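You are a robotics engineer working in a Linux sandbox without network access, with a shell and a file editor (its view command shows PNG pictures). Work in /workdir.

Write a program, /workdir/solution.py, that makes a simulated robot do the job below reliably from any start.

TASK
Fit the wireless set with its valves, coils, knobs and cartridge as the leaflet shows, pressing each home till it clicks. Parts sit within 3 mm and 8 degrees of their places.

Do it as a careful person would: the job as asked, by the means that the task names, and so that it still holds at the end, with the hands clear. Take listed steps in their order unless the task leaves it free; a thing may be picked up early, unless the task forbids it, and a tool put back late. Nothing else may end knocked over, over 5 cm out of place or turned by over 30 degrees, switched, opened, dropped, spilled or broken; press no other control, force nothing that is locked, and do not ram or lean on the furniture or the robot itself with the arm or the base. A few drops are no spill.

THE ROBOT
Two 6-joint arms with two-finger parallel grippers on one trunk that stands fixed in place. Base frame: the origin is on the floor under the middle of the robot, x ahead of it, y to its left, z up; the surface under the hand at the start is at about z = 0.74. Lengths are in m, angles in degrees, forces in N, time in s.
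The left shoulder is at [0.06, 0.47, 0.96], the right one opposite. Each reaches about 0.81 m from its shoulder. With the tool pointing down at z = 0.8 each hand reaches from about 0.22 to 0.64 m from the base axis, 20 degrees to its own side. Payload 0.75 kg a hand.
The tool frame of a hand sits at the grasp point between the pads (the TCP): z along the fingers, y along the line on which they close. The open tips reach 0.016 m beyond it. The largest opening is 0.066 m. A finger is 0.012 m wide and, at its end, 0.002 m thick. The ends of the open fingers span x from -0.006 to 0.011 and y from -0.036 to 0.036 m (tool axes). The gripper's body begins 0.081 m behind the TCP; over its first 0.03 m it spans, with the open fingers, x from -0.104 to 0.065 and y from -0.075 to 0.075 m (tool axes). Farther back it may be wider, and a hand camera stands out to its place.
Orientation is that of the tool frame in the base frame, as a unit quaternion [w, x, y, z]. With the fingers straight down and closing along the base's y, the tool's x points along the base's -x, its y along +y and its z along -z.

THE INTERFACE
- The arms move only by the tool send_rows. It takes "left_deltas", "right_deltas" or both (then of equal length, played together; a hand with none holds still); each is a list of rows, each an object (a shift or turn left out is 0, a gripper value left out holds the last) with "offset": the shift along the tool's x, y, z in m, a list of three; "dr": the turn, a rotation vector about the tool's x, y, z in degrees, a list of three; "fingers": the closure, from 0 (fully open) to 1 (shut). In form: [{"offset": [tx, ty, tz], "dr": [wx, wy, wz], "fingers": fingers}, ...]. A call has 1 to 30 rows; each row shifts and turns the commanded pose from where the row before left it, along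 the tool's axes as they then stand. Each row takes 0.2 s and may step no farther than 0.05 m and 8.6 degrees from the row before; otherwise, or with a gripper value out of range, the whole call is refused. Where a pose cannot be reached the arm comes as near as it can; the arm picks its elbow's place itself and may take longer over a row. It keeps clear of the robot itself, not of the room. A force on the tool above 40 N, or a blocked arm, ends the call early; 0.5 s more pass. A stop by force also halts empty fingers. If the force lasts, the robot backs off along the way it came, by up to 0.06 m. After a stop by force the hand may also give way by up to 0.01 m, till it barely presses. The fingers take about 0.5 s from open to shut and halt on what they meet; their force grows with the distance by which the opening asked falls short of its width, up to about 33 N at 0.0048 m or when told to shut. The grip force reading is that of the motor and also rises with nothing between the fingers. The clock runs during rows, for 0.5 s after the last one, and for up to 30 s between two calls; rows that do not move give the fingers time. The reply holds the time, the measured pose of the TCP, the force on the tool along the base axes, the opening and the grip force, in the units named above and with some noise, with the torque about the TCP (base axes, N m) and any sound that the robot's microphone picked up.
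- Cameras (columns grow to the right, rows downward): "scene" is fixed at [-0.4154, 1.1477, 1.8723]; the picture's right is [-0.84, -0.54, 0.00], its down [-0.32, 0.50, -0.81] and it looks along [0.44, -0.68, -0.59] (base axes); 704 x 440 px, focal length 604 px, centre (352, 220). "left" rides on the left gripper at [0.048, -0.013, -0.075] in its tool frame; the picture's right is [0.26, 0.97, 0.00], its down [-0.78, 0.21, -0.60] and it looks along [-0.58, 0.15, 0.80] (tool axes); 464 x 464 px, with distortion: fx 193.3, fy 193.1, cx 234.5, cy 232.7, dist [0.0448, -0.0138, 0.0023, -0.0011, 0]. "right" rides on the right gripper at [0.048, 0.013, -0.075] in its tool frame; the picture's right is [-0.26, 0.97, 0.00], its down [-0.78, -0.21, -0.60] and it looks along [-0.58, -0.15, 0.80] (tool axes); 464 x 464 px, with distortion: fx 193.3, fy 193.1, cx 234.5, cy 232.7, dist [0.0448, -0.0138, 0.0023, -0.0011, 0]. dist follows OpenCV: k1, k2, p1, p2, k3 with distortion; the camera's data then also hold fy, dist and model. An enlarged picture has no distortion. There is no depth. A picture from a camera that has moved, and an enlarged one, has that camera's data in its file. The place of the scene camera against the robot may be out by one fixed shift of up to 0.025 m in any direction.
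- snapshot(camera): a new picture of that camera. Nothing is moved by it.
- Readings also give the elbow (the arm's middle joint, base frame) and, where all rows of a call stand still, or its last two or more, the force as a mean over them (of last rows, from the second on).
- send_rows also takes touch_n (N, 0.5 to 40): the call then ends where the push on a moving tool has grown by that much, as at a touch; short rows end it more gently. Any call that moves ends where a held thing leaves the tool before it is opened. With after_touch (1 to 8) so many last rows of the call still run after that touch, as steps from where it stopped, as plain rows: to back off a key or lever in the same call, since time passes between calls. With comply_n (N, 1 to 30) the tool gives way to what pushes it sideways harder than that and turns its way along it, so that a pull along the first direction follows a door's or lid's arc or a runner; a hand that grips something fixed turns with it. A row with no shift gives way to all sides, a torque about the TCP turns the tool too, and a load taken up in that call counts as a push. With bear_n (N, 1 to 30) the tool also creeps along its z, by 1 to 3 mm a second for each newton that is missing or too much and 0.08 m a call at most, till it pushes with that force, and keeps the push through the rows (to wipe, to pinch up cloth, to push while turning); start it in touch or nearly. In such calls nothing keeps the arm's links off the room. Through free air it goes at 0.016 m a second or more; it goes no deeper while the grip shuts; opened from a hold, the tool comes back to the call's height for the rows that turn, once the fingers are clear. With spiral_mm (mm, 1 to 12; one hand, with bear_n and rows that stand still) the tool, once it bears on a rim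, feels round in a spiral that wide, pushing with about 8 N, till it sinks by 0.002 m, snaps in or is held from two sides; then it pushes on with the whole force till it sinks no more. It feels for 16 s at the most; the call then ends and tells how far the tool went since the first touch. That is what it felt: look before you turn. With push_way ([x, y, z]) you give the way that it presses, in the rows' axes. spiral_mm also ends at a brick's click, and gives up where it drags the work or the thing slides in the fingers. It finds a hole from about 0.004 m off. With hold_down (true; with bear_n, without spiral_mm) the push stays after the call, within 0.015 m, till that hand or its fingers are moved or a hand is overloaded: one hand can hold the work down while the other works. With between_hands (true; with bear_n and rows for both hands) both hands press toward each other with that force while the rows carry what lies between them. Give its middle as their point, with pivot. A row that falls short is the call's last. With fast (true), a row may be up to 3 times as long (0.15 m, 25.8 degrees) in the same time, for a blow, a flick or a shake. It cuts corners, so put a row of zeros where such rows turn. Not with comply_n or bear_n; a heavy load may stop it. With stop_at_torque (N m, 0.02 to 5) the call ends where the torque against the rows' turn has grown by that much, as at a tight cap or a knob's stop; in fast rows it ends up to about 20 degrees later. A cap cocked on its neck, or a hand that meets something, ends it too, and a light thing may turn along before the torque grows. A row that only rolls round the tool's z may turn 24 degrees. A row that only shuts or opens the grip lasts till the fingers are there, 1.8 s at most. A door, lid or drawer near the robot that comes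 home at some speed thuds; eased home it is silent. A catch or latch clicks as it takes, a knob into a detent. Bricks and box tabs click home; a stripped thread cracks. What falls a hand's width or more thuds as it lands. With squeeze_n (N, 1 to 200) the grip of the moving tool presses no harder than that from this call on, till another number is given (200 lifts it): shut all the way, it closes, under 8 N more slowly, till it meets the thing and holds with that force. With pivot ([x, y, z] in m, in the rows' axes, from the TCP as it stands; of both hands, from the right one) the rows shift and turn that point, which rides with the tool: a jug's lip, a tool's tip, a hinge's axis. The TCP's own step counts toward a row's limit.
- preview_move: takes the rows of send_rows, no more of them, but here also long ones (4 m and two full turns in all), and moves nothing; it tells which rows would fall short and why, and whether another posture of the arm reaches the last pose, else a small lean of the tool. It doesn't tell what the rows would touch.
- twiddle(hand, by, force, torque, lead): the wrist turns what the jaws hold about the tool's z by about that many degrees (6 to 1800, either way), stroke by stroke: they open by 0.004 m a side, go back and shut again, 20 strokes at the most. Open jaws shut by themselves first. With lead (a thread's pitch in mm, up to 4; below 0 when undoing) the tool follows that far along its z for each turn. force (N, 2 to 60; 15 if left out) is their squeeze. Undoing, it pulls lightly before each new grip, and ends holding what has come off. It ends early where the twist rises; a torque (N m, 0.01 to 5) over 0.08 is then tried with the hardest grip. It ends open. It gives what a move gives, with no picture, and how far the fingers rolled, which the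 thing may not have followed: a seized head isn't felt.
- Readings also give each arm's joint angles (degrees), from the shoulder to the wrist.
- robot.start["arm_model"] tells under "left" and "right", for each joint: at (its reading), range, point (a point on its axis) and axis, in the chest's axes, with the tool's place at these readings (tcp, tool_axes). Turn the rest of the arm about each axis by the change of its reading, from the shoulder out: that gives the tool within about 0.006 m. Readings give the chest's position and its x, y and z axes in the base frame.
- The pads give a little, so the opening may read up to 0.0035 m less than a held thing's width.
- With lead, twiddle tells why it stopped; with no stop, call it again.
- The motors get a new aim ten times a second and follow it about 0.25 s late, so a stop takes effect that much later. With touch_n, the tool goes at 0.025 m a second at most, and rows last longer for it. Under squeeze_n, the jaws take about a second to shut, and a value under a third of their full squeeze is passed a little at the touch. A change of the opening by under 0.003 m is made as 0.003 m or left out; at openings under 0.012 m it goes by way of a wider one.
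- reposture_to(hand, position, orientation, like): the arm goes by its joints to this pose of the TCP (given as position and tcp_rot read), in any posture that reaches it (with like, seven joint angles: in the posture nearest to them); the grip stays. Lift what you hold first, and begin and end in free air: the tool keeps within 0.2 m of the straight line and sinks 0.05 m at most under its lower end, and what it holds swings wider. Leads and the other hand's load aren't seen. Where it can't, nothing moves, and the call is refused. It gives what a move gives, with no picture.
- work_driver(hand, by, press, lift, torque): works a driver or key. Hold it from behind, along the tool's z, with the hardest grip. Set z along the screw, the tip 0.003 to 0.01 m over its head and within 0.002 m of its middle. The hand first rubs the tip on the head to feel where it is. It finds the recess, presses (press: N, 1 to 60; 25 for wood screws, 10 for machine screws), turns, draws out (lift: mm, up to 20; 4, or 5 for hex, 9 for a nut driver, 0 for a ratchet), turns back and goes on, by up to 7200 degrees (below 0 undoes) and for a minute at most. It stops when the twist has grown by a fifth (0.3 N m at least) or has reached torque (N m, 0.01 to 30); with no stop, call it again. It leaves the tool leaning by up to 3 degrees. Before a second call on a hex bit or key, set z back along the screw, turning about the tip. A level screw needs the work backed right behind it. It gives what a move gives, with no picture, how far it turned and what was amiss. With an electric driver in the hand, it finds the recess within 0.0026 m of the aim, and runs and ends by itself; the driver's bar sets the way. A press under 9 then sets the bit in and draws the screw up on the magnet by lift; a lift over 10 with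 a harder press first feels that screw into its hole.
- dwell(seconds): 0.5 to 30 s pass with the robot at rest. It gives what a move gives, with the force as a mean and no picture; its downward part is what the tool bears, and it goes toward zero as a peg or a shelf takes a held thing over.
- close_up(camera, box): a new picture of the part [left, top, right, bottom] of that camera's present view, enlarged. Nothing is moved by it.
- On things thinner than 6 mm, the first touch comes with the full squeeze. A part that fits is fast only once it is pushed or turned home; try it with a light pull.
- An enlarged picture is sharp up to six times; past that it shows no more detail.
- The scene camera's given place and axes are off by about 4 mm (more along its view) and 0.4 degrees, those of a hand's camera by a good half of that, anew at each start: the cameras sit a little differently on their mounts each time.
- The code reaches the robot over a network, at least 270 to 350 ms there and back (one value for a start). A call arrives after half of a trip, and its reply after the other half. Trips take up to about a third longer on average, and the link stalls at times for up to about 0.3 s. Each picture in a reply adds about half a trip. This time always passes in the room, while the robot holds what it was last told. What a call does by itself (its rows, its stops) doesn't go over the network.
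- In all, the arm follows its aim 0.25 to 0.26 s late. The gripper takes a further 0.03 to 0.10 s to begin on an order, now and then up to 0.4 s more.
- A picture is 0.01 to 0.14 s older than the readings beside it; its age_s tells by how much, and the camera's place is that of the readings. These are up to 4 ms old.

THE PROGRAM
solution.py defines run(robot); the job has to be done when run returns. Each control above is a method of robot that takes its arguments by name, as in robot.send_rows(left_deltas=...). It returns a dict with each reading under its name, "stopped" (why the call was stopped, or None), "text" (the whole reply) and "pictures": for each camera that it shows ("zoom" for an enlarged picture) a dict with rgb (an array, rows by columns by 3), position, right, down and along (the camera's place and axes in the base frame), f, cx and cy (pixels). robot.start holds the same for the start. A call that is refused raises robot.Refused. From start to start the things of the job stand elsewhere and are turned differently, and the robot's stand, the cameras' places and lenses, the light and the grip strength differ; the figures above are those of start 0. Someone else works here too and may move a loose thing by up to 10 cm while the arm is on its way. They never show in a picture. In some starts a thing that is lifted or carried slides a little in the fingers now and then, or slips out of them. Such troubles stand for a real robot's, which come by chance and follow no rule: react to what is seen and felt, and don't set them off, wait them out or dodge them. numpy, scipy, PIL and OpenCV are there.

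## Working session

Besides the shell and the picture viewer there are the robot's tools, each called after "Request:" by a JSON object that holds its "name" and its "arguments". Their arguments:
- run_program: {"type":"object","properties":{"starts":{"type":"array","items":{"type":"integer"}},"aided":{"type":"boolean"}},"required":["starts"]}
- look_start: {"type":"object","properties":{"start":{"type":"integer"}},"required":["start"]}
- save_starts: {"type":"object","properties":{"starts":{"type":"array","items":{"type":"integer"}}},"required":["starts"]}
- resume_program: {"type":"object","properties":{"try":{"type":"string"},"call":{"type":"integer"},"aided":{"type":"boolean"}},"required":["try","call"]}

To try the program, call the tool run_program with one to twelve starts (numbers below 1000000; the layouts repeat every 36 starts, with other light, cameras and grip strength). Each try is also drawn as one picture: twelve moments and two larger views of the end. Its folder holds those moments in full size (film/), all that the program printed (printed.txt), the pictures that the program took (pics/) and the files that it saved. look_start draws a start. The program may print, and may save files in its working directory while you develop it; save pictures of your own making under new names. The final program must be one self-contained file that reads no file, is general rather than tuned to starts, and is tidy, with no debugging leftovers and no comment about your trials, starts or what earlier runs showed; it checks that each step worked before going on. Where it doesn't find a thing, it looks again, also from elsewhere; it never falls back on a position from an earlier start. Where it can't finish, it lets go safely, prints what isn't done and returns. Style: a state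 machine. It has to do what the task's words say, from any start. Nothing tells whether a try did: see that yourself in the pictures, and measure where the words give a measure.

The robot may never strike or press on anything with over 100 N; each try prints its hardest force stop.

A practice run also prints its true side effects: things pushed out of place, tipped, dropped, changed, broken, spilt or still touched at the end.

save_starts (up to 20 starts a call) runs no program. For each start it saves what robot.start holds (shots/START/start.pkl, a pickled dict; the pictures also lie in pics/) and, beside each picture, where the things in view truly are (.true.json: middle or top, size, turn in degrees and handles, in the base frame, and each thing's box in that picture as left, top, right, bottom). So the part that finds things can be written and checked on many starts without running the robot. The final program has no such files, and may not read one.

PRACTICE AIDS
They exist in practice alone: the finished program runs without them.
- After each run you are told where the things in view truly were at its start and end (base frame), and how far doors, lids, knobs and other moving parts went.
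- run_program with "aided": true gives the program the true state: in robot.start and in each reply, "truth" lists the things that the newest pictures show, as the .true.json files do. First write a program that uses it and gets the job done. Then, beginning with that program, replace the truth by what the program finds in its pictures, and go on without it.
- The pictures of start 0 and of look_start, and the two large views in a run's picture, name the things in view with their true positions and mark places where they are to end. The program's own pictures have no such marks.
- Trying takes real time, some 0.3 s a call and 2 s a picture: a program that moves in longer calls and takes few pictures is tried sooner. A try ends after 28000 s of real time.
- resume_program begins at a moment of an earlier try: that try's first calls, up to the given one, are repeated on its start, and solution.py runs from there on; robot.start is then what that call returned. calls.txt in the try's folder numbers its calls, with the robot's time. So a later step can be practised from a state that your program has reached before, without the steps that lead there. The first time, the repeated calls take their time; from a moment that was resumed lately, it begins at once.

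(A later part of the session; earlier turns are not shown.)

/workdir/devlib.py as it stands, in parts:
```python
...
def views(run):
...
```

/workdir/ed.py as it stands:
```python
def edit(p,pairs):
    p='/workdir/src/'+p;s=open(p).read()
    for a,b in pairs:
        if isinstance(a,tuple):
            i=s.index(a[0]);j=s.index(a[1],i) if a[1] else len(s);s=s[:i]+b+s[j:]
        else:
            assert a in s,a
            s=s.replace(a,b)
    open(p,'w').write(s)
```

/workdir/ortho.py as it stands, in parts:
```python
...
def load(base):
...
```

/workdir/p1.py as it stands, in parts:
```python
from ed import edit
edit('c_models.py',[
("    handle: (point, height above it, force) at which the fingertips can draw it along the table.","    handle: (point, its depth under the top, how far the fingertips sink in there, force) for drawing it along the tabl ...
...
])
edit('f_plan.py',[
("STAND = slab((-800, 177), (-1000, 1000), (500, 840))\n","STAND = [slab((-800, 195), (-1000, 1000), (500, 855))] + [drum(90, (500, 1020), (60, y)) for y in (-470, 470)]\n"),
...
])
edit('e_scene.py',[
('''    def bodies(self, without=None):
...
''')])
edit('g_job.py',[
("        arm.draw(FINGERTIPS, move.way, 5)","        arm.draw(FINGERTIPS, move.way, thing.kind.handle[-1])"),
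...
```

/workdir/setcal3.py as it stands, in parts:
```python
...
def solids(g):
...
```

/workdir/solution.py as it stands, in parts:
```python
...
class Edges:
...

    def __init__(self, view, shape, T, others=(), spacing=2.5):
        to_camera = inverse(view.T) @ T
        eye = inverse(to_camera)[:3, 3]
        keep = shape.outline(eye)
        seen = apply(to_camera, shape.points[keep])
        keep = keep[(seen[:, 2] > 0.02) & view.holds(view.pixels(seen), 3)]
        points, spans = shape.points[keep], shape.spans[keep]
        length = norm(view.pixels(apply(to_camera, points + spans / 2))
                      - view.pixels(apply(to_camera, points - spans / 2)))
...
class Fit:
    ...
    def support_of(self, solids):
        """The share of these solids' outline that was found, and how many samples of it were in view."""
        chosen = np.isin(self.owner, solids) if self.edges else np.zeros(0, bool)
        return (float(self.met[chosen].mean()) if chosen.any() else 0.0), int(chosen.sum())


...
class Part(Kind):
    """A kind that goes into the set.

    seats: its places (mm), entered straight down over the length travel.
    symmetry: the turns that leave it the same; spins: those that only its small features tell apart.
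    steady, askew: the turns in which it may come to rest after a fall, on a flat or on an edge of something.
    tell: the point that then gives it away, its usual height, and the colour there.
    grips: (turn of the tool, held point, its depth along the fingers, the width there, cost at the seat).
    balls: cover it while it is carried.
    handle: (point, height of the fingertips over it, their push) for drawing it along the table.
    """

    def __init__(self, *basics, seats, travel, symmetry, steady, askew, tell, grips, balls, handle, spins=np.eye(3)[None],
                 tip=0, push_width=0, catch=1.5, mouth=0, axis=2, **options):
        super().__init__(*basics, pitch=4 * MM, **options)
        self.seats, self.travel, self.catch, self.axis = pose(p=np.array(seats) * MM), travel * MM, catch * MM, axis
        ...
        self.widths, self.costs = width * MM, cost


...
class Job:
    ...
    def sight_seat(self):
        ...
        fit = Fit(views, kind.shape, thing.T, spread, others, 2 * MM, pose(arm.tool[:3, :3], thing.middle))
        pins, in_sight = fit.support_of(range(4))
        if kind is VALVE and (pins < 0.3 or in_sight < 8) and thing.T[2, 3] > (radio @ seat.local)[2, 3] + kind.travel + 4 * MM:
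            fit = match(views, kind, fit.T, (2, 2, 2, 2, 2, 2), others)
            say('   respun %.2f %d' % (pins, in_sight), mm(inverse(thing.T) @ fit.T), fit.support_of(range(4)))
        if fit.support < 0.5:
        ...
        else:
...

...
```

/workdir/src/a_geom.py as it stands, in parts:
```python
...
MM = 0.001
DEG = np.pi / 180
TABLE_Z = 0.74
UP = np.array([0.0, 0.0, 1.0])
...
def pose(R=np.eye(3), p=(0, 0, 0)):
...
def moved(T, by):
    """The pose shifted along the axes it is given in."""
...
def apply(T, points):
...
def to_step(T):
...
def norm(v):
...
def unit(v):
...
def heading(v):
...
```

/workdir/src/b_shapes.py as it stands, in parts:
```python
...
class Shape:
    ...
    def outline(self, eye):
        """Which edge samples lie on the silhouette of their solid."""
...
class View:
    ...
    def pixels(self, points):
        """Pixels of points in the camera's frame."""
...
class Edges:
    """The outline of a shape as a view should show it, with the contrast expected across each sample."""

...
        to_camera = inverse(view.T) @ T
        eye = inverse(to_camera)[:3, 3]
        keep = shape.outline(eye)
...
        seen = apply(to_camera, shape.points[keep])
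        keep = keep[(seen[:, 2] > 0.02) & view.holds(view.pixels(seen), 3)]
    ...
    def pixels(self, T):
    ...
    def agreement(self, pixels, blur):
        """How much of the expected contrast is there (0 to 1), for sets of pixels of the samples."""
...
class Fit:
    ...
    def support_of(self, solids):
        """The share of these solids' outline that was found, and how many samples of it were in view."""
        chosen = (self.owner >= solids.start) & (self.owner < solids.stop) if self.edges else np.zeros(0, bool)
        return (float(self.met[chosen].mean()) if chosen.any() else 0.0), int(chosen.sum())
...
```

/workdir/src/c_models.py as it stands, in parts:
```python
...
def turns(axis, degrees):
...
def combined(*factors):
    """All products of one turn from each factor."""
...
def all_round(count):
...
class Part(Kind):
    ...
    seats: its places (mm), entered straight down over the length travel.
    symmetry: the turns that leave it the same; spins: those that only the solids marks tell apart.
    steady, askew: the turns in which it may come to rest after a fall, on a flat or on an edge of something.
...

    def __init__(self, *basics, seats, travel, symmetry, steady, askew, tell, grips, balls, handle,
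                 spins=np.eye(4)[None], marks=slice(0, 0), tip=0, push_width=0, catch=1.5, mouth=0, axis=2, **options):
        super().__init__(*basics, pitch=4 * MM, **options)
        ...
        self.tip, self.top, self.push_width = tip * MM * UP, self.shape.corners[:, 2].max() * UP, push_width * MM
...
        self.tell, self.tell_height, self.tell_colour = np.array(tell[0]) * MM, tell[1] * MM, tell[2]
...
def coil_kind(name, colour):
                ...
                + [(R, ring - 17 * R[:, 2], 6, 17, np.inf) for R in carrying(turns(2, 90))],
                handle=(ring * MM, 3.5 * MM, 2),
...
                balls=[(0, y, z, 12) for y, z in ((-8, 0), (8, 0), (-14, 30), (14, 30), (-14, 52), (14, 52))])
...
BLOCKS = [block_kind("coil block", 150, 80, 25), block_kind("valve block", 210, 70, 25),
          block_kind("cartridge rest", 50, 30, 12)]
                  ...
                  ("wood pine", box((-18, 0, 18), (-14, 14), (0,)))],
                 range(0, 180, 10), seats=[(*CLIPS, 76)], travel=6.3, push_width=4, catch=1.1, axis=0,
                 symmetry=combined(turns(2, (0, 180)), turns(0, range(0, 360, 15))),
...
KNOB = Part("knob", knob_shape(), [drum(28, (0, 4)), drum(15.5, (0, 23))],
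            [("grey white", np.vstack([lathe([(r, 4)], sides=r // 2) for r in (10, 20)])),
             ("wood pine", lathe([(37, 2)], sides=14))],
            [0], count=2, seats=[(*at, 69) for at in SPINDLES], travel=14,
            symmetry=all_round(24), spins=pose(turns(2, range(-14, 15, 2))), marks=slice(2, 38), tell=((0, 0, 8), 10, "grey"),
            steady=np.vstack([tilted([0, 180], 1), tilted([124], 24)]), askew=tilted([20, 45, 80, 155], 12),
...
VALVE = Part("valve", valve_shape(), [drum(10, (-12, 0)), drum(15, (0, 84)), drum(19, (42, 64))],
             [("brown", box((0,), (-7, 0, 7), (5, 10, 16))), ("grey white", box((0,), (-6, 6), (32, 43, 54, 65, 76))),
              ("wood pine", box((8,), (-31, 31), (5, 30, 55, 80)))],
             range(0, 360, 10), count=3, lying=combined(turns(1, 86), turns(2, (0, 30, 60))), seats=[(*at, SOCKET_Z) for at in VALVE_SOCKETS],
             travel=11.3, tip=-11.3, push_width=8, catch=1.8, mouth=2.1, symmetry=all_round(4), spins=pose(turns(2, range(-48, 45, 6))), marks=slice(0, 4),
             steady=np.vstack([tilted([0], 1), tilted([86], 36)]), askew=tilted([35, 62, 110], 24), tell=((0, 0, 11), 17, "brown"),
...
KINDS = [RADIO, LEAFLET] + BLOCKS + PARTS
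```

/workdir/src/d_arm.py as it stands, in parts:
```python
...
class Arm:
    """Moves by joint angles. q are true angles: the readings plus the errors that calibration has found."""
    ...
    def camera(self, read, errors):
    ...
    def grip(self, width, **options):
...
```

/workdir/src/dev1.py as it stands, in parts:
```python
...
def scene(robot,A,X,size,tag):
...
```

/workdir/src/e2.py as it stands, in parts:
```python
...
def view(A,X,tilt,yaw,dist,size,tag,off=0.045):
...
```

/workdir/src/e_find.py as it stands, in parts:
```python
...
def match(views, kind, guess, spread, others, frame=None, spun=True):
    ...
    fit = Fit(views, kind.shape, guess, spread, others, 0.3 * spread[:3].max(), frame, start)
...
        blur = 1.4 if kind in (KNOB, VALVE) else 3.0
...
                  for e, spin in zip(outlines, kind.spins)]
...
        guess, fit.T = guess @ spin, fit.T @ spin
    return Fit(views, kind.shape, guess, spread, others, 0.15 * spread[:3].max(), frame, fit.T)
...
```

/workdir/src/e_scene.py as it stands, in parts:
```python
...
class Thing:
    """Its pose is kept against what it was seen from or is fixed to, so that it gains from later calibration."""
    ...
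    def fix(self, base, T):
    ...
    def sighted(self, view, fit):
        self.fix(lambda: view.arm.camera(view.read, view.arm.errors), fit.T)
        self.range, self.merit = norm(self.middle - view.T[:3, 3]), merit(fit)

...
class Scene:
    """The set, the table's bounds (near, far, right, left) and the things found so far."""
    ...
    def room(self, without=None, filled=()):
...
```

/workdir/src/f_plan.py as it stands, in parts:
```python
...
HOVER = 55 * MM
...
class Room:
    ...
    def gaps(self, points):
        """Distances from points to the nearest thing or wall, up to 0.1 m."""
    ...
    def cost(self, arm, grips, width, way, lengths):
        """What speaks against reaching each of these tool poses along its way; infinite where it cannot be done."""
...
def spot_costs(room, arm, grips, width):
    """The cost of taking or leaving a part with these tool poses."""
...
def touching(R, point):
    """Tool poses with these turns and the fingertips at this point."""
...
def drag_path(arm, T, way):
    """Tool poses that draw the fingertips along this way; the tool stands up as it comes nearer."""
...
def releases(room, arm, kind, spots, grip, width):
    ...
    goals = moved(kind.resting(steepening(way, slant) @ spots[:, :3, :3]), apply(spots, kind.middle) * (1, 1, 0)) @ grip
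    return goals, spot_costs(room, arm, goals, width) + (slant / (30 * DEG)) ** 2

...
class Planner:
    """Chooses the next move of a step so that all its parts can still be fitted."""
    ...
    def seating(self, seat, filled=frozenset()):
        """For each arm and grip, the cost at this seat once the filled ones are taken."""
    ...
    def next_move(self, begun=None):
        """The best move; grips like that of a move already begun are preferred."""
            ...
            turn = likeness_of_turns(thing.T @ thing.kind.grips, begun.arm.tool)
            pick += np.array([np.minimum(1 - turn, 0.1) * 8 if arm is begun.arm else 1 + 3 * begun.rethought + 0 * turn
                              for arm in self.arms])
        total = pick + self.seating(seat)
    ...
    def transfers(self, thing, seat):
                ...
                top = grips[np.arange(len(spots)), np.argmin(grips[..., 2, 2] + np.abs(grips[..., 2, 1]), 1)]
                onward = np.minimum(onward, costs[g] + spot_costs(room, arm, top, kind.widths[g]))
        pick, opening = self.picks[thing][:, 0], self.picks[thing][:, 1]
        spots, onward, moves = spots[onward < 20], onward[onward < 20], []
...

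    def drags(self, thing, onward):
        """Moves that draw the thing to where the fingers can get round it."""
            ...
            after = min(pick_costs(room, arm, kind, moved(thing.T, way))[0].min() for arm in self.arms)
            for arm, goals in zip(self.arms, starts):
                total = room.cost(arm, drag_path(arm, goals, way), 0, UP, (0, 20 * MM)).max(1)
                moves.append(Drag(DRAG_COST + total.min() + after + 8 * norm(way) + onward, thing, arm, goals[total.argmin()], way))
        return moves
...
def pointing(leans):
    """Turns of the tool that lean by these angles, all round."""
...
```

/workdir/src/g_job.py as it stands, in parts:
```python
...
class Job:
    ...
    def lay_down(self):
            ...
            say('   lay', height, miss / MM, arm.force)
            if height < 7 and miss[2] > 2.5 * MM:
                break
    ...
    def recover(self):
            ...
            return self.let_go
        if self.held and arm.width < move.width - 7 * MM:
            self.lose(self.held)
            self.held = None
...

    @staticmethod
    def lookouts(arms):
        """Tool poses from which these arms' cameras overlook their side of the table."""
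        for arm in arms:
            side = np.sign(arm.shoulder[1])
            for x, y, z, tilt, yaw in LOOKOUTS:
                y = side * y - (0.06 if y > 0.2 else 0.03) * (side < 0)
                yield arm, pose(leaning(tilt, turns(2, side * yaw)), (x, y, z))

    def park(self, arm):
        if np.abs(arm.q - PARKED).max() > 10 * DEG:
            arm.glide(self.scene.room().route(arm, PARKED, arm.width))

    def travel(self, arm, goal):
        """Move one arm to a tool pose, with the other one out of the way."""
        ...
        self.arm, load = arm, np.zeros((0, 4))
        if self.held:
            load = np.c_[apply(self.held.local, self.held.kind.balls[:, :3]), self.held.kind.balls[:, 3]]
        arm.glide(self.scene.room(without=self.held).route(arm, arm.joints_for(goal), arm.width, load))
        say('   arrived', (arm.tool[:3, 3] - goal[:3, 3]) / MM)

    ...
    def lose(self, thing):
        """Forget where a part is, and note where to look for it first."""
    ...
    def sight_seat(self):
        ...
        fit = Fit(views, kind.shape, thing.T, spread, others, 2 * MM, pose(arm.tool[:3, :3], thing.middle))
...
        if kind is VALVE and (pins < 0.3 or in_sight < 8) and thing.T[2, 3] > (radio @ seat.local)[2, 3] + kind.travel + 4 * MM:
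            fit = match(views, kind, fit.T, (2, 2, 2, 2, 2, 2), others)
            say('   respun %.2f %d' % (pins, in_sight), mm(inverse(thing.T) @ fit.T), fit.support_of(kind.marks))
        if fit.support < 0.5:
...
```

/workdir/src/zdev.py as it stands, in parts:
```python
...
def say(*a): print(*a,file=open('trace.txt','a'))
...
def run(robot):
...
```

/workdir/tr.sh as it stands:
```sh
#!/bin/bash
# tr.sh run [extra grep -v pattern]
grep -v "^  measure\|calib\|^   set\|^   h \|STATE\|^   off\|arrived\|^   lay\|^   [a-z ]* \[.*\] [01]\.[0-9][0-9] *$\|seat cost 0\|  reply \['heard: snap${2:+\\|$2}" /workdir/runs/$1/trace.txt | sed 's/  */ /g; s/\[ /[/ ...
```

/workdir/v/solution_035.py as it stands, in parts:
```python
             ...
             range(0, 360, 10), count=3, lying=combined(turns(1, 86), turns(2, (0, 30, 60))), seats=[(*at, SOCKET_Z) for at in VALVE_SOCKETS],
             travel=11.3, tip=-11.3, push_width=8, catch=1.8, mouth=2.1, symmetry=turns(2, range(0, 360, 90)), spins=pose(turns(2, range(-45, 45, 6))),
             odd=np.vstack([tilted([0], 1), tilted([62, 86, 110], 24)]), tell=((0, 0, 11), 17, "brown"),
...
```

View /workdir/v/m.png

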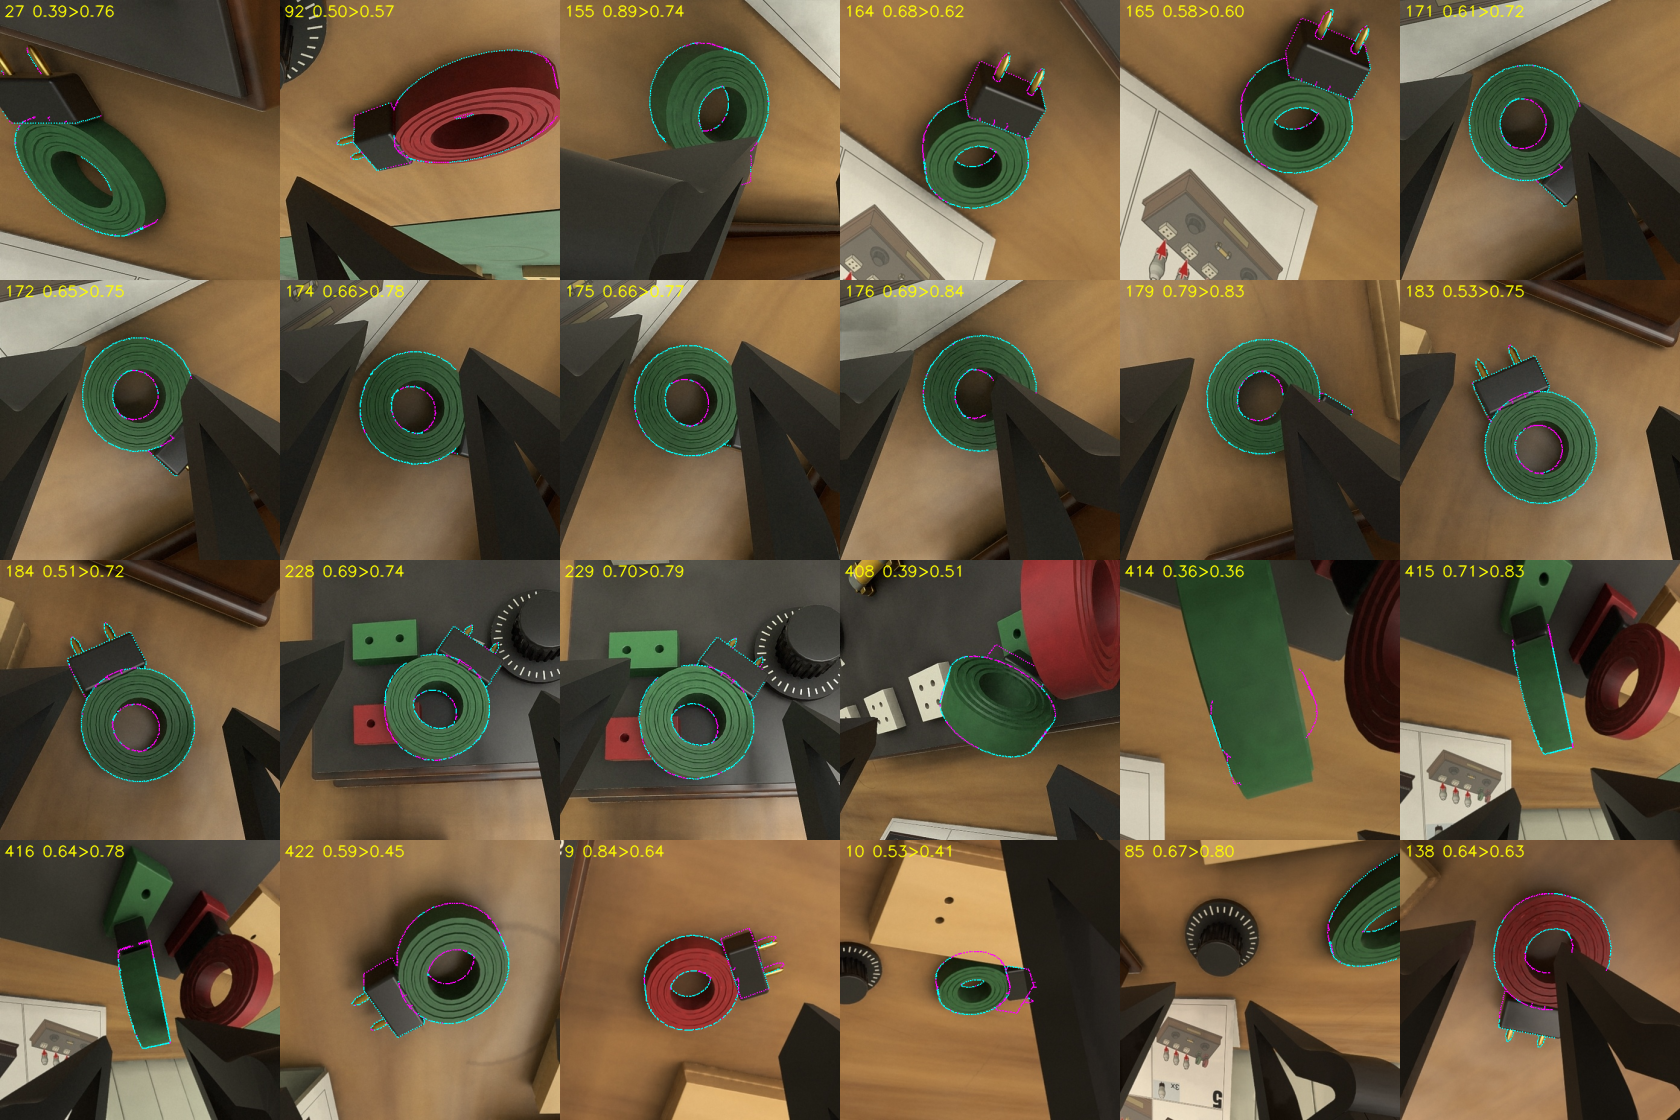

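```bash
cd /workdir && cat > p2.py <<'EOF'
from ed import edit
edit('b_shapes.py',[
("def __init__(self, view, shape, T, others=(), spacing=2.5):","def __init__(self, view, shape, T, others=(), spacing=2.5, only=slice(None)):"),
("        keep = shape.outline(eye)\n","        keep = shape.outline(eye)\n        keep = keep[np.isin(shape.owner[keep], np.arange(len(shape.colours))[only])]\n"),
("chosen = np.isin(self.owner, solids) if","chosen = (self.owner >= solids.start) & (self.owner < solids.stop) if"),
])
edit('c_models.py',[
("balls, handle, spins,\n                 tip=0,","balls, handle,\n                 spins=np.eye(4)[None], marks=slice(0, 0), tip=0,"),
("catch=1.1, axis=0, spins=np.eye(4)[None],","catch=1.1, axis=0,"),
("        self.symmetry, self.spins, self.steady, self.askew = pose(symmetry), spins, steady, askew","        self.symmetry, self.spins, self.marks, self.steady, self.askew = pose(symmetry), spins, marks, steady, askew"),
("spins: those that only its small features tell apart.","spins: those that only the solids marks tell apart."),
("handle=(ring * MM, 3.5 * MM, 2), spins=pose(turns(0, range(0, 360, 4)), ring * MM) @ pose(p=-ring * MM),","handle=(ring * MM, 3.5 * MM, 2),\n                spins=pose(turns(0, range(0, 360, 4)), ring * MM) @ pose(p=-ring * MM), marks=slice(0, 3),"),
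("spins=pose(turns(2, range(-14, 15, 2)))","spins=pose(turns(2, range(-14, 15, 2))), marks=slice(2, 38)"),
("spins=pose(turns(2, range(-45, 45, 6)))","spins=pose(turns(2, range(-48, 45, 6))), marks=slice(0, 4)"),
])
edit('e_find.py',[
(("    if spun and len(kind.spins) > 1 and","        guess, fit.T = guess @ spin"),
"""    if spun and len(kind.spins) > 1 and fit.support_of(kind.marks)[0] < 0.6:
        outlines = [Edges(views[-1], kind.shape, fit.T @ spin, others, only=kind.marks) for spin in kind.spins]
        blur = 1.4 if kind in (KNOB, VALVE) else 3.0
        scores = [np.sum(e.agreement(e.pixels(fit.T @ spin), blur) - 0.3) if len(e.points) > 3 else 0
                  for e, spin in zip(outlines, kind.spins)]
        spin = kind.spins[np.argmax(scores - norm(to_step(kind.spins)[:, 3:]))]
""")])
edit('g_job.py',[("pins, in_sight = fit.support_of(range(4))","pins, in_sight = fit.support_of(kind.marks)"),("fit.support_of(range(4)))","fit.support_of(kind.marks))")])
EOF
python3 p2.py && python3 t6.py 036_start8; echo; ./tr.sh 036_start15 "press [0-9]\|^   lay" | awk '/MOVE red/{f=1} f' | head -75
```

```text
8:0.88>0.81(0,0.4s) 9:0.92>0.89(0,0.3s) 27:0.39>0.74(43,0.8s) 31:0.82>0.80(0,0.4s) 92:0.50>0.57(22,0.6s) 100:0.86>0.78(0,0.5s) 155:0.89>0.74(13,1.0s) 164:0.68>0.62(0,1.0s) 165:0.58>0.60(117,1.2s) 171:0.61>0.72(32,1.1s) 172:0.65>0.75(24,1.1s) 174:0.66>0.78(38,1.5s) 175:0.66>0.77(38,1.0s) 176:0.69>0.81(39,1.1s) 179:0.79>0.83(38,1.1s) 183:0.53>0.75(39,1.0s) 184:0.51>0.72(37,1.0s) 228:0.69>0.74(23,1.1s) 229:0.70>0.79(23,1.1s) 275:0.80>0.79(0,0.4s) 276:0.83>0.79(0,0.4s) 408:0.39>0.49(92,1.2s) 414:0.36>0.37(31,1.5s) 415:0.71>0.83(135,1.7s) 416:0.64>0.71(69,1.4s) 422:0.59>0.45(1,0.7s) 429:0.78>0.77(0,0.6s) 430:0.78>0.77(0,0.5s) 431:0.78>0.76(0,0.7s) 
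MOVE red coil left 6.2 [439.5 187. 747.7] transfer
 grip left 6.2 opening 34 tilt 13 True
at grip [1.7 -0.9 -1. 0.4 -0.1 -0.1] [1.3 -1.4 2.7]
width 15.5 16.0
held 139 [3.5 -0.8 1.2 -0.7 0.4 -0.7] merit 0.68
held 140 [0.1 0.7 -0. 0.9 0.1 -2.8] merit 0.71
MOVE red coil left 6.2 [403.8 216.7 748.1] transfer
 grip left 6.2 opening 34 tilt 16 True
at grip [-2. -0.6 -1.1 0.1 -0.4 -0.3] [-4.5 4.3 4.7]
width 14.4 16.0
held 153 [1.9 -1.1 -0.9 -1.4 -0.7 1.8] merit 0.80
held 154 [0. -0. 0. -0. 0. 0.2] merit 0.82
MOVE red coil left 6.2 [403.8 216. 748. ] transfer
 grip left 6.2 opening 34 tilt 29 False
 grip left 6.2 opening 34 tilt 29 False
 grip left 6.2 opening 34 tilt 29 False
 grip left 6.2 opening 34 tilt 28 False
 grip left 6.2 opening 34 tilt 29 False
 grip left 6.2 opening 34 tilt 28 False
 grip left 6.2 opening 34 tilt 29 False
 grip left 6.2 opening 34 tilt 28 False
 grip left 6.2 opening 34 tilt 29 True
at grip [-0.7 -0.9 -1.6 0.2 -0.7 -0.2] [2.8 -1.4 0.4]
width 16.3 16.0
held 185 [0.3 -1.9 1.7 1.6 2.6 -2. ] merit 0.81
held 186 [-0. -0. 0. 0.1 0.2 0. ] merit 0.82
MOVE red coil left 4.2 [403.9 214.2 748.1] 
 grip left 4.4 opening 66 tilt 41 True
at grip [0.3 -1.6 0.7 0. -0.3 0.1] [-2.1 4. 3.9]
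width 51.4 52.0
held 200 [2. -1.7 1.9 4.2 0.4 -5.4] merit 0.81
 seat cost inf
held 201 [-0. -0. -0. -0.1 0.1 -0. ] merit 0.83
MOVE red coil left 4.3 [406.1 213.2 747.8] 
 grip left 4.4 opening 66 tilt 41 True
at grip [0.2 -0. 0.1 0. -0. -0.2] [-6.1 1.7 3.7]
width 51.1 52.0
held 209 [1.8 -1.4 1.7 2.7 0.3 -2.9] merit 0.83
 seat cost 5.6
held 210 [-0. 0. 0.1 0.1 -0. 0.1] merit 0.85
 ENTRY red coil 1 [-1.7 4.8 0.9] aside [-0.5 4.8] [-0.5 4.8] bias [0. 0. 0.]
 ENTRY red coil 2 [0.7 2.1 0.5] aside [1.4 2.1] [1.4 2.1] bias [-0.7 -0. 0.6]
 ENTRY red coil 3 [0.5 3.4 0.7] aside [1.5 3.4] [1.5 3.4] bias [-0.7 -0. 0.5]
 ENTRY red coil 4 [-0.5 1. 0.7] aside [0.6 1. ] [0.6 1. ] bias [-0.9 -0. 0.6]
 PRESSED height 1.4 tilt 2.8 slid 1.9 False
 PRESSED height 0.8 tilt 2.2 slid 2.0 True
 CHECK red coil 248 [0.7 0.2 1.3 0.3 -0.7 -0.7] merit 0.78 clicked True
MOVE green coil left 2.8 [621.4 296.5 745.6] transfer
 grip left 2.9 opening 34 tilt 14 True
at grip [-1.4 0.8 -1. 0.2 0.1 -0.2] [2. -0.9 3.2]
width 14.1 16.0
held 259 [2. 1.8 -0.4 1.3 -0. 4.4] merit 0.68
held 260 [-0. 0. 0. 0.1 -0.2 -0. ] merit 0.67
 reply ['stopped in row 3 (left hand): the force on the tool passed its limit at 44 N (the readings are from after the stop); the commanded pose is now the measured one']
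TROUBLE the left arm was stopped: stopped in row 3 (left hand): the force on the tool passed its limit at 44 N (the readings are from after the stop); the commanded pose 
held 261 [-0.1 0. -0.1 0.1 0.8 0.2] merit 0.66
 reply ['stopped in row 1 (left hand): the force on the tool passed its limit at 40 N (the readings are from after the stop); the commanded pose is now the measured one']
TROUBLE the left arm was stopped: stopped in row 1 (left hand): the force on the tool passed its limit at 40 N (the readings are from after the stop); the commanded pose 
held 262 [4.2 6.8 25.5 -5.6 22.2 9.4] merit 0.35
 loosely 0.34
 stray 268 green coil [468.3 295.2 750.6] [485.2 294.8 762.3] tilt 114 merit 0.65
MOVE green coil left 1.1 [485.2 294.8 762.3] 
 grip left 1.1 opening 66 tilt 52 True
at grip [1.3 0. -0.6 -0.3 -0.2 0.3] [-3.4 3.1 3.7]
width 51.4 52.0
held 281 [1.9 -1.5 1.5 3.2 -0. -6. ] merit 0.77
held 282 [-0.1 -0. 0.1 0. 0.3 -0. ] merit 0.68
 ENTRY green coil 1 [1.2 -1.2 0.8] aside [2.6 -1.1] [2.6 -1.1] bias [0. 0. 0.]
 ENTRY green coil 2 [2.1 -3.2 8.8] aside [18.3 -1.9] [18.3 -1.9] bias [-0.8 -0.1 0.5]
 ENTRY green coil 3 [-0.1 0.1 3.4] aside [6.5 0.4] [6.5 0.4] bias [-0.8 -0.1 0.5]
 ENTRY green coil 4 [-7.1 0.1 0.4] aside [-6.3 0.1] [-6.3 0.1] bias [-4.3 -0.3 2.3]
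 ENTRY green coil 5 [-3. 0.3 -6.3] aside [-14.7 -0.6] [-14.7 -0.6] bias [-2.2 -0.1 1.2]
 PRESSED height 1.1 tilt 2.1 slid 0.7 False
 PRESSED height -0.4 tilt 0.6 slid 0.5 True
 CHECK green coil 322 [0.6 0.2 1. 0.1 -0.6 -1.1] merit 0.76 clicked True
```

```bash
cd /workdir && cat >> src/zdev.py <<'EOF'
PLANS=[]
_pinit=Planner.__init__
def pinit(self,scene,arms,things,seats):
    PLANS.append(dict(things=[(t.kind.name,t.T,scene.seats.index(t.seat) if t.seat else None) for t in scene.things],home=[s.home for s in scene.seats],bounds=scene.bounds.copy(),place=scene.calibration.places[-1],
        arms=[(a.errors.copy(),a.read.copy(),list(a.mishaps)) for a in arms],pick=[scene.things.index(t) for t in things],seats=[scene.seats.index(s) for s in seats]))
    pickle.dump(PLANS,open('plans.pkl','wb'));say('  planner',len(PLANS)-1);_pinit(self,scene,arms,things,seats)
Planner.__init__=pinit
EOF
cat >> devlib.py <<'EOF'
def replay(run,k):
    D=pickle.load(open(f'/workdir/runs/{run}/plans.pkl','rb'))[k];n=int(run.split('start')[1]);KN={k.name:k for k in KINDS}
    class Rb: start=pickle.load(open(f'/workdir/shots/{n%36}/start.pkl','rb'))
    arms=[Arm(Rb,s) for s in('left','right')];sc=Scene(arms);sc.bounds=D['bounds'];sc.calibration.places=[D['place']]
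    for a,(e,r,m) in zip(arms,D['arms']): a.errors,a.read,a.mishaps=e,r,m
    for name,T,s in D['things']:
        t=Thing(KN[name]);t.fix(lambda:np.eye(4),T);sc.things.append(t)
        if s is not None: t.seat=sc.seats[s];t.seat.thing=t
    for s,h in zip(sc.seats,D['home']): s.home=h
    return arms,sc,Planner(sc,arms,[sc.things[i] for i in D['pick']],[sc.seats[i] for i in D['seats']])
EOF
sed -i 's/\\|seat cost 0/\\|planner\\|seat cost 0/' tr.sh
cat > t7.py <<'EOF'
from devlib import *
arms,V=views('036_start15');KN={k.name:k for k in KINDS}
for n in (151,161,196,199):
    d=V[n].d;sc=Scene(arms);sc.bounds=np.array([.2,.85,-.7,.5])
    for a in arms: a.errors=[v.d['errors'] for v in V[:n+1] if v.d['side']==a.side][-1]
    for name,T in d['bodies']+[(d['kind'],d['fit'])]:
        if name=='set': sc.calibration.places=[np.r_[T[:2,3],heading(T[:3,0])]]
        else: t=Thing(KN[name]);t.fix(lambda:np.eye(4),T);sc.things.append(t)
    seat=[s for s in sc.seats if s.kind is t.kind];p=Planner(sc,arms,[t],seat);s=p.seating(seat[0])[:,0];pk=p.picks[t][:,0]
    print(n,d['kind'],t.middle,'heading %.0f'%(heading(t.T[:3,2])/DEG),arms[0].errors[:6]/DEG)
    for a in (0,1):
        for g in np.argsort(s[a])[:5]:
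            if np.isfinite(s[a,g]): print('   ',a,'lean',(10,25,40,50,60,70)[g//5],'swing',g%5*18-36,'seat %.1f'%s[a,g],'pick',pk[a,:,g])
    m=p.next_move();print('  ->',m.arm.side,m.cost,m.spot is not None and (apply(m.spot,t.kind.middle),heading(m.spot[:3,2])/DEG))
EOF
python3 t7.py; f=runs/036_start15/trace.txt; n=$(grep -n "held 259" $f | cut -d: -f1); sed -n "$n,$((n+24))p" $f | cut -c1-150
```

```text
151 red coil [0.405 0.215 0.748] heading -173 [-0.265  0.254 -0.191  2.02   0.359 -0.072]
    0 lean 50 swing -36 seat 4.1 pick [inf inf]
    0 lean 60 swing -36 seat 7.1 pick [5.263   inf]
    1 lean 50 swing 18 seat 0.3 pick [inf inf]
    1 lean 40 swing 18 seat 0.3 pick [inf inf]
    1 lean 60 swing 0 seat 0.4 pick [inf inf]
    1 lean 60 swing 18 seat 0.6 pick [inf inf]
    1 lean 50 swing 0 seat 0.7 pick [inf inf]
  -> left 6.167181094663199 (array([0.416, 0.256, 0.749]), np.float64(150.0))
161 red coil [0.403 0.217 0.748] heading -175 [-0.265  0.254 -0.191  2.02   0.359 -0.072]
    0 lean 50 swing -36 seat 4.1 pick [5.368   inf]
    0 lean 60 swing -36 seat 7.1 pick [1.289   inf]
    1 lean 50 swing 18 seat 0.3 pick [inf inf]
    1 lean 40 swing 18 seat 0.3 pick [inf inf]
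    1 lean 60 swing 0 seat 0.4 pick [inf inf]
    1 lean 60 swing 18 seat 0.6 pick [inf inf]
    1 lean 50 swing 0 seat 0.7 pick [inf inf]
  -> left 6.166891812816793 (array([0.416, 0.256, 0.749]), np.float64(150.0))
196 green coil [0.621 0.296 0.746] heading -51 [-0.265  0.254 -0.191  2.02   0.359 -0.072]
    0 lean 50 swing -36 seat 0.6 pick [inf inf]
    0 lean 40 swing -36 seat 0.7 pick [inf inf]
    0 lean 60 swing -36 seat 1.0 pick [inf inf]
    0 lean 25 swing -36 seat 1.2 pick [inf inf]
    0 lean 50 swing -18 seat 2.2 pick [inf inf]
    1 lean 50 swing 0 seat 0.0 pick [inf inf]
    1 lean 40 swing 0 seat 0.0 pick [inf inf]
    1 lean 60 swing 0 seat 0.2 pick [inf inf]
    1 lean 40 swing 18 seat 0.3 pick [inf inf]
    1 lean 50 swing 18 seat 0.3 pick [inf inf]
  -> left 2.830694266441132 (array([0.536, 0.436, 0.749]), np.float64(90.0))
199 red coil [0.406 0.212 0.749] heading 180 [-0.265  0.254 -0.191  2.02   0.359 -0.072]
    0 lean 50 swing -36 seat 4.1 pick [0.222   inf]
    0 lean 60 swing -36 seat 7.1 pick [0.006   inf]
    1 lean 50 swing 18 seat 0.3 pick [inf inf]
    1 lean 40 swing 18 seat 0.3 pick [inf inf]
    1 lean 60 swing 0 seat 0.4 pick [inf inf]
    1 lean 60 swing 18 seat 0.6 pick [inf inf]
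    1 lean 50 swing 0 seat 0.7 pick [inf inf]
  -> left 4.353502904646298 False
held 259 [ 2.   1.8 -0.4  1.3 -0.   4.4] merit 0.68
STATE lay_down t=753
   arrived [4.4 3.  8. ]
held 260 [-0.   0.   0.   0.1 -0.2 -0. ] merit 0.67
   lay 12 [ 4.7  0.7 10. ] [-1.4  2.  21.3]
   lay 10 [ 4.7  0.  11.4] [-3.3  5.6 35.2]
  reply ['stopped in row 3 (left hand): the force on the tool passed its limit at 44 N (the readings are from after the stop); the commanded pose is n
TROUBLE the left arm was stopped: stopped in row 3 (left hand): the force on the tool passed its limit at 44 N (the readings are from after the stop);
STATE recover t=768
STATE lay_down t=769
   arrived [ -1.4  -6.9 -10.6]
held 261 [-0.1  0.  -0.1  0.1  0.8  0.2] merit 0.66
   lay 12 [ 3.3 -5.6  9.8] [-5.4 -0.1 18.9]
   lay 10 [ 4.  -5.4 11.2] [-4.6 -0.9 29.4]
   lay 8 [ 4.4 -5.3 12.8] [-3.9 -2.7 32.6]
   lay 6 [ 4.3 -5.5 14.6] [-6.7 -2.2 34.9]
  reply ['stopped in row 1 (left hand): the force on the tool passed its limit at 40 N (the readings are from after the stop); the commanded pose is n
TROUBLE the left arm was stopped: stopped in row 1 (left hand): the force on the tool passed its limit at 40 N (the readings are from after the stop);
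STATE recover t=781
STATE lay_down t=783
   arrived [  0.3  10.1 -11.5]
held 262 [ 4.2  6.8 25.5 -5.6 22.2  9.4] merit 0.35
   lay 12 [ 2.9 -0.8  0.4] [1.4 0.  2.5]
   lay 10 [ 0.8 -0.1  0.7] [ 2.4 -1.9  1.6]
   lay 8 [-0.3  0.  -0.9] [3.2 0.  1.5]
```

```bash
cd /workdir && f=runs/036_start15/trace.txt; grep -n -A14 "^bounds" $f | cut -c1-100; grep -n -E "measure.*(block|rest).*merit (0\.[4-9]|1)" $f | cut -c1-100 | head -40; python3 - <<'EOF'
from devlib import *
arms,V=views('036_start15')
for n in (113,151,199,254,257,258):
    print(n,[(a[:7],(T[:2,3]/MM).round(),round(heading(T[:3,0])/DEG)) for a,T in V[n].d['bodies'] if 'block' in a or 'rest' in a])
EOF
./show.py 4 036_start15:260,261,262,268
```

```text
58:bounds [ 232.5  932.5 -642.5  557.5] 
59-   knob [315.2 180.5 749.4] 0.78 
60-   knob [640.9 190.7 747.5] 0.97 
61-   red coil [441.1 188.  748.9] 0.84 
62-   green coil [619.6 299.5 746. ] 0.77 
63-   coil block [553.  271.9 739.3] 0.95 
64-   valve [ 565.1 -226.5  757.3] 0.72 
65-   cartridge [ 359.5 -274.6  742.3] 0.85 
66-   valve block [ 604.5 -416.6  749.1] 0.91 
67-   valve [ 701.6 -455.3  753.1] 0.76 
68-   valve [ 546.5 -339.8  758.1] 0.66 
69-   cartridge rest [ 435.5 -344.1  741.2] 0.91
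70-STATE plan t=76
71-MOVE cartridge right 1.7 [ 359.5 -274.6  742.3] 
72-STATE approach t=76
5:  measure 3 coil block [545.1 274.2 752.8] merit 0.43 
18:  measure 16 coil block [553.9 271.4 738.9] merit 0.95 
19:  measure 17 valve block [550.2 299.2 753.9] merit 0.53 
27:  measure 25 cartridge rest [569.  206.  749.5] merit 0.63 
41:  measure 39 valve block [ 604.5 -416.6  749.1] merit 0.91 
48:  measure 46 coil block [ 604.9 -384.7  751.9] merit 0.55 
49:  measure 47 cartridge rest [ 435.5 -344.1  741.2] merit 0.91 
50:  measure 48 cartridge rest [ 639.1 -326.   745.8] merit 0.72 
56:  measure 54 cartridge rest [ 647.4 -324.3  745.7] merit 0.62 
367:  measure 189 coil block [561.  264.5 744.7] merit 0.89 known
370:  measure 192 cartridge rest [569.5 204.8 753.5] merit 0.70 
547:  measure 265 cartridge rest [217.6 514.3 753. ] merit 0.46 
557:  measure 272 valve block [558.2 235.  751.4] merit 0.76 
558:  measure 273 cartridge rest [593.  309.5 746.6] merit 0.43 
559:  measure 274 cartridge rest [554.8 327.4 745.6] merit 0.41 
681:  measure 335 valve block [ 596.1 -416.   751.2] merit 0.82 known
742:  measure 362 coil block [ 598.4 -384.6  751.6] merit 0.62 
743:  measure 363 cartridge rest [ 633.1 -324.4  745.3] merit 0.70 
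1298:  measure 574 cartridge rest [ 425.9 -346.5  734.9] merit 0.45 known
113 [('coil bl', array([551., 274.]), 91), ('valve b', array([ 604., -415.]), 80), ('cartrid', array([ 435., -343.]), 1)]
151 [('coil bl', array([551., 274.]), 91), ('valve b', array([ 604., -415.]), 80), ('cartrid', array([ 435., -343.]), 1)]
199 [('coil bl', array([560., 264.]), 90), ('valve b', array([ 604., -415.]), 80), ('cartrid', array([ 435., -343.]), 1)]
254 [('coil bl', array([560., 264.]), 90), ('valve b', array([ 604., -415.]), 80), ('cartrid', array([ 435., -343.]), 1)]
257 [('coil bl', array([560., 264.]), 90), ('valve b', array([ 604., -415.]), 80), ('cartrid', array([ 435., -343.]), 1)]
258 [('coil bl', array([560., 264.]), 90), ('valve b', array([ 604., -415.]), 80), ('cartrid', array([ 435., -343.]), 1)]
```

View /workdir/v/m.png

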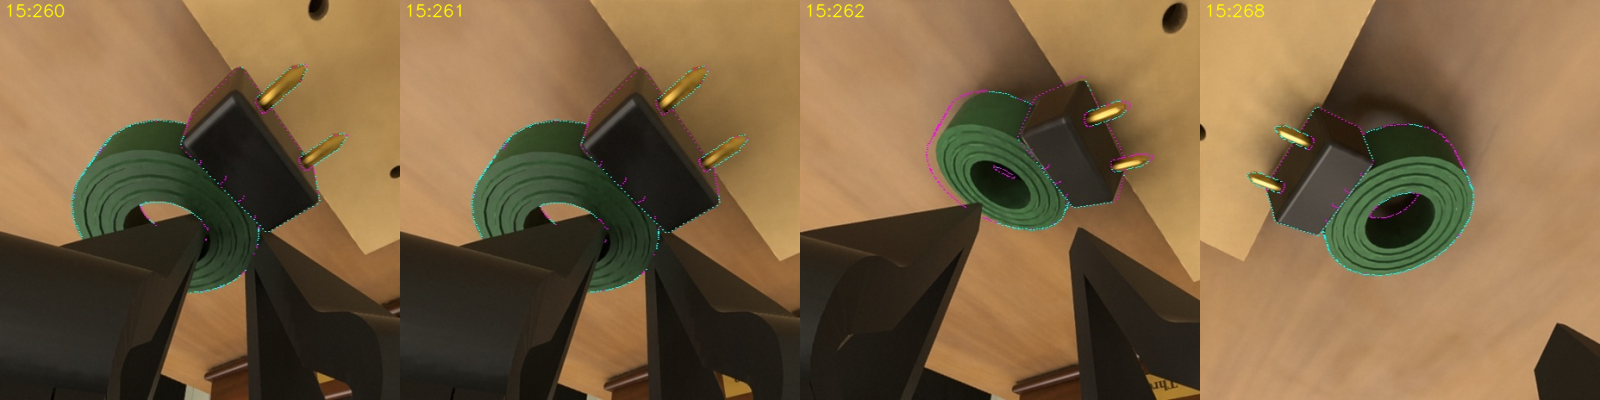

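```bash
cd /workdir && cat > p2.py <<'EOF'
from ed import edit
edit('e_scene.py',[
("""        self.fix(lambda: view.arm.camera(view.read, view.arm.errors), fit.T)
""","""        sight = fit.T[:3, 3] - view.T[:3, 3]
        onto_table = sight * (TABLE_Z - fit.T[2, 3]) / sight[2] * (self.kind in BLOCKS)
        self.fix(lambda: view.arm.camera(view.read, view.arm.errors), moved(fit.T, onto_table))
""")])
edit('f_plan.py',[
("    return goals, spot_costs(room, arm, goals, width) + (slant / (30 * DEG)) ** 2",
"""    tight = np.clip(1 - room.gaps(apply(spots, kind.balls[:, :3])).min(1) / 0.05, 0, None)
    return goals, spot_costs(room, arm, goals, width) + (slant / (30 * DEG)) ** 2 + 3 * tight ** 2"""),
("""                onward = np.minimum(onward, costs[g] + spot_costs(room, arm, top, kind.widths[g]))
""","""                askew = pose(turns(2, (-8, 8))[:, None] @ top[:, :3, :3], top[:, :3, 3])
                onward = np.minimum(onward, costs[g] + spot_costs(room, arm, askew, kind.widths[g]).max(0))
"""),
("""            pick += np.array([np.minimum(1 - turn, 0.1) * 8 if arm is begun.arm else 1 + 3 * begun.rethought + 0 * turn
                              for arm in self.arms])""",
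"""            change = np.array([np.minimum(1 - turn, 0.1) * 8 if arm is begun.arm else np.ones_like(turn) for arm in self.arms])
            pick += change * (1 + 3 * begun.rethought)"""),
(("    @staticmethod\n    def touches","    def drags(self"),
'''    @staticmethod
    def touches(room, arm, point):
        """The best tool poses with the fingertips at this point, or short of it if need be, and by how much."""
        nudges = combined(*(turns(axis, (-6, -2, 2, 6)) for axis in range(3)))
        for short in np.array([0, 4, 8, 12, 16]) * MM:
            R, tip = combined(pointing((0, 15, 27, 35, 42, 47, 52)), all_round(24)), point + short * unit(arm.shoulder - point)
            coarse = R[np.argsort(room.cost(arm, touching(R, tip), 0, UP, (0, 20 * MM, HOVER)))[:30]]
            R = np.vstack([coarse, combined(coarse, nudges)])
            costs = room.cost(arm, touching(R, tip), 0, UP, (0, 20 * MM, HOVER))
            if costs.min() < 3 + short / (2 * MM):
                break
        return touching(np.vstack([coarse, R[np.argsort(costs)[:20]]]), tip), short

'''),
("""            for arm, goals in zip(self.arms, starts):
                total = room.cost(arm, drag_path(arm, goals, way), 0, UP, (0, 20 * MM)).max(1)
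""","""            for arm, (goals, short) in zip(self.arms, starts):
                total = room.cost(arm, drag_path(arm, goals, way), 0, UP, (0, 20 * MM)).max(1) + (short / (5 * MM)) ** 2
"""),
])
edit('g_job.py',[
("            if height < 7 and miss[2] > 2.5 * MM:","            if miss[2] > (2.5 if height < 7 else 6) * MM:"),
("""        if self.held and arm.width < move.width - 7 * MM:
            self.lose(self.held)""","""        if self.held:
            arm.grip(0)
        if self.held and arm.width < move.width - 7 * MM:
            self.lose(self.held)"""),
])
EOF
python3 p2.py; f=runs/036_start15/trace.txt; n=$(grep -n "held 282" $f | cut -d: -f1); sed -n "$n,$((n+62))p" $f | grep -v "set tracked\|STATE" | cut -c1-150
```

```text
held 282 [-0.1 -0.   0.1  0.   0.3 -0. ] merit 0.68
   set 283 [-1.1  4.  -0.   0.6  0.3 -0.1] 0.80 422
   off 284 [ 1.6  5.1 48.9  1.4  0.7 -0.5] sup 0.68 force [-8.2 10.7  1.3]
   off 286 [ 1.7  2.4 26.9  0.5  0.2  0.1] sup 0.68 force [-5.9 10.   2.2]
   h 12 [ 0.9 -0.6  1.9] [-9.1 12.8  1.5]
   h 8 [ 1.6 -0.3  3.7] [ 4.3 -7.  -0.6]
   off 288 [-0.4 -2.5 22.5  0.5  0.3  0.2] sup 0.73 force [ 4.3 -7.  -0.6]
   h 5 [ 1.3 -2.5  2.9] [ 0.5 -2.2  3.1]
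   h 2 [ 1.3 -2.7  5.2] [-1.1  0.3  0.5]
   h -1 [ 1.9 -2.   5.1] [ 1.3 -3.   1.5]
   off 290 [ 1.2 -1.3 12.1  0.  -0.  -0.1] sup 0.73 force [-5.6  7.7  4.4]
   ENTRY green coil 1 [ 1.2 -1.2  0.8] aside [ 2.6 -1.1] [ 2.6 -1.1] bias [0. 0. 0.]
   off 292 [ 3.8 -0.9 22.8  0.9  1.3  0.2] sup 0.73 force [-0.7 -0.4 -5.4]
   h 12 [ 1.2 -3.9  6.3] [  8.  -11.9  -4.7]
   h 8 [ 2.  -1.9  7.1] [  9.9 -14.7  -4.9]
   off 294 [-1.2 -3.6 26.3  0.6  0.9  0.3] sup 0.72 force [  9.9 -14.7  -4.9]
   h 5 [ 2.3 -3.1  8.3] [ 6.3 -7.7 -1.6]
   h 2 [ 1.9 -3.4  8.2] [ 3.6 -7.2  0.2]
   h -1 [ 2.7 -3.   9.8] [ 2.9 -5.  -0.1]
   off 296 [ 2.  -3.3 20.1 -0.9 -0.5 -0.3] sup 0.70 force [-0.6  0.7  0.9]
   ENTRY green coil 2 [ 2.1 -3.2  8.8] aside [18.3 -1.9] [18.3 -1.9] bias [-0.8 -0.1  0.5]
   off 298 [ 4.2 -5.  38.5 -0.4 -0.5 -0.4] sup 0.69 force [ 0.5  0.9 -5.3]
   h 12 [ 2.1 -1.2  4.2] [  9.2 -13.1  -5.3]
   h 8 [ 0.3 -2.8  5.5] [  9.4 -13.5  -5.6]
   off 300 [-3.4 -4.2 24.7 -0.8 -0.6 -1.2] sup 0.70 force [  9.4 -13.5  -5.6]
   h 5 [ 1.8 -1.8  5.5] [ 4.9 -6.5 -0.5]
   h 2 [ 1.2 -2.7  7.4] [ 2.2 -5.9 -0.2]
   h -1 [ 1.1 -1.5  6.7] [ 3.4 -5.2  0.4]
   off 302 [-0.4  0.3 14.7 -2.2 -1.9 -1.2] sup 0.65 force [ 1.1 -1.3  0.4]
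   ENTRY green coil 3 [-0.1  0.1  3.4] aside [6.5 0.4] [6.5 0.4] bias [-0.8 -0.1  0.5]
   off 304 [ 0.5 -0.2 33.5 -2.2 -1.2 -1.2] sup 0.71 force [ 1.7 -4.8 -4.6]
   off 306 [ 2.9 -0.3 33.5 -0.2 -0.6 -0.1] sup 0.73 force [-7.6 11.7  1.7]
   h 12 [ 0.  -0.7  0.8] [  7.7 -10.   -3.3]
   h 8 [-0.2 -0.7  1.1] [ 5.8 -9.2 -2.9]
   off 308 [-6.6 -2.1 22.3  0.3 -0.2 -0.4] sup 0.68 force [ 5.8 -9.2 -2.9]
   h 5 [ 0.4 -0.5  1.1] [ 3.5 -5.4 -0.4]
   h 2 [0.8 0.5 0.6] [ 1.3 -1.2  2. ]
   h -1 [ 0.4 -0.5  3.6] [ 1.6 -2.1  1.8]
   off 310 [-6.6  0.3 11.8 -0.4  1.5 -1.2] sup 0.60 force [-3.2  5.2  4.1]
   ENTRY green coil 4 [-7.1  0.1  0.4] aside [-6.3  0.1] [-6.3  0.1] bias [-4.3 -0.3  2.3]
```

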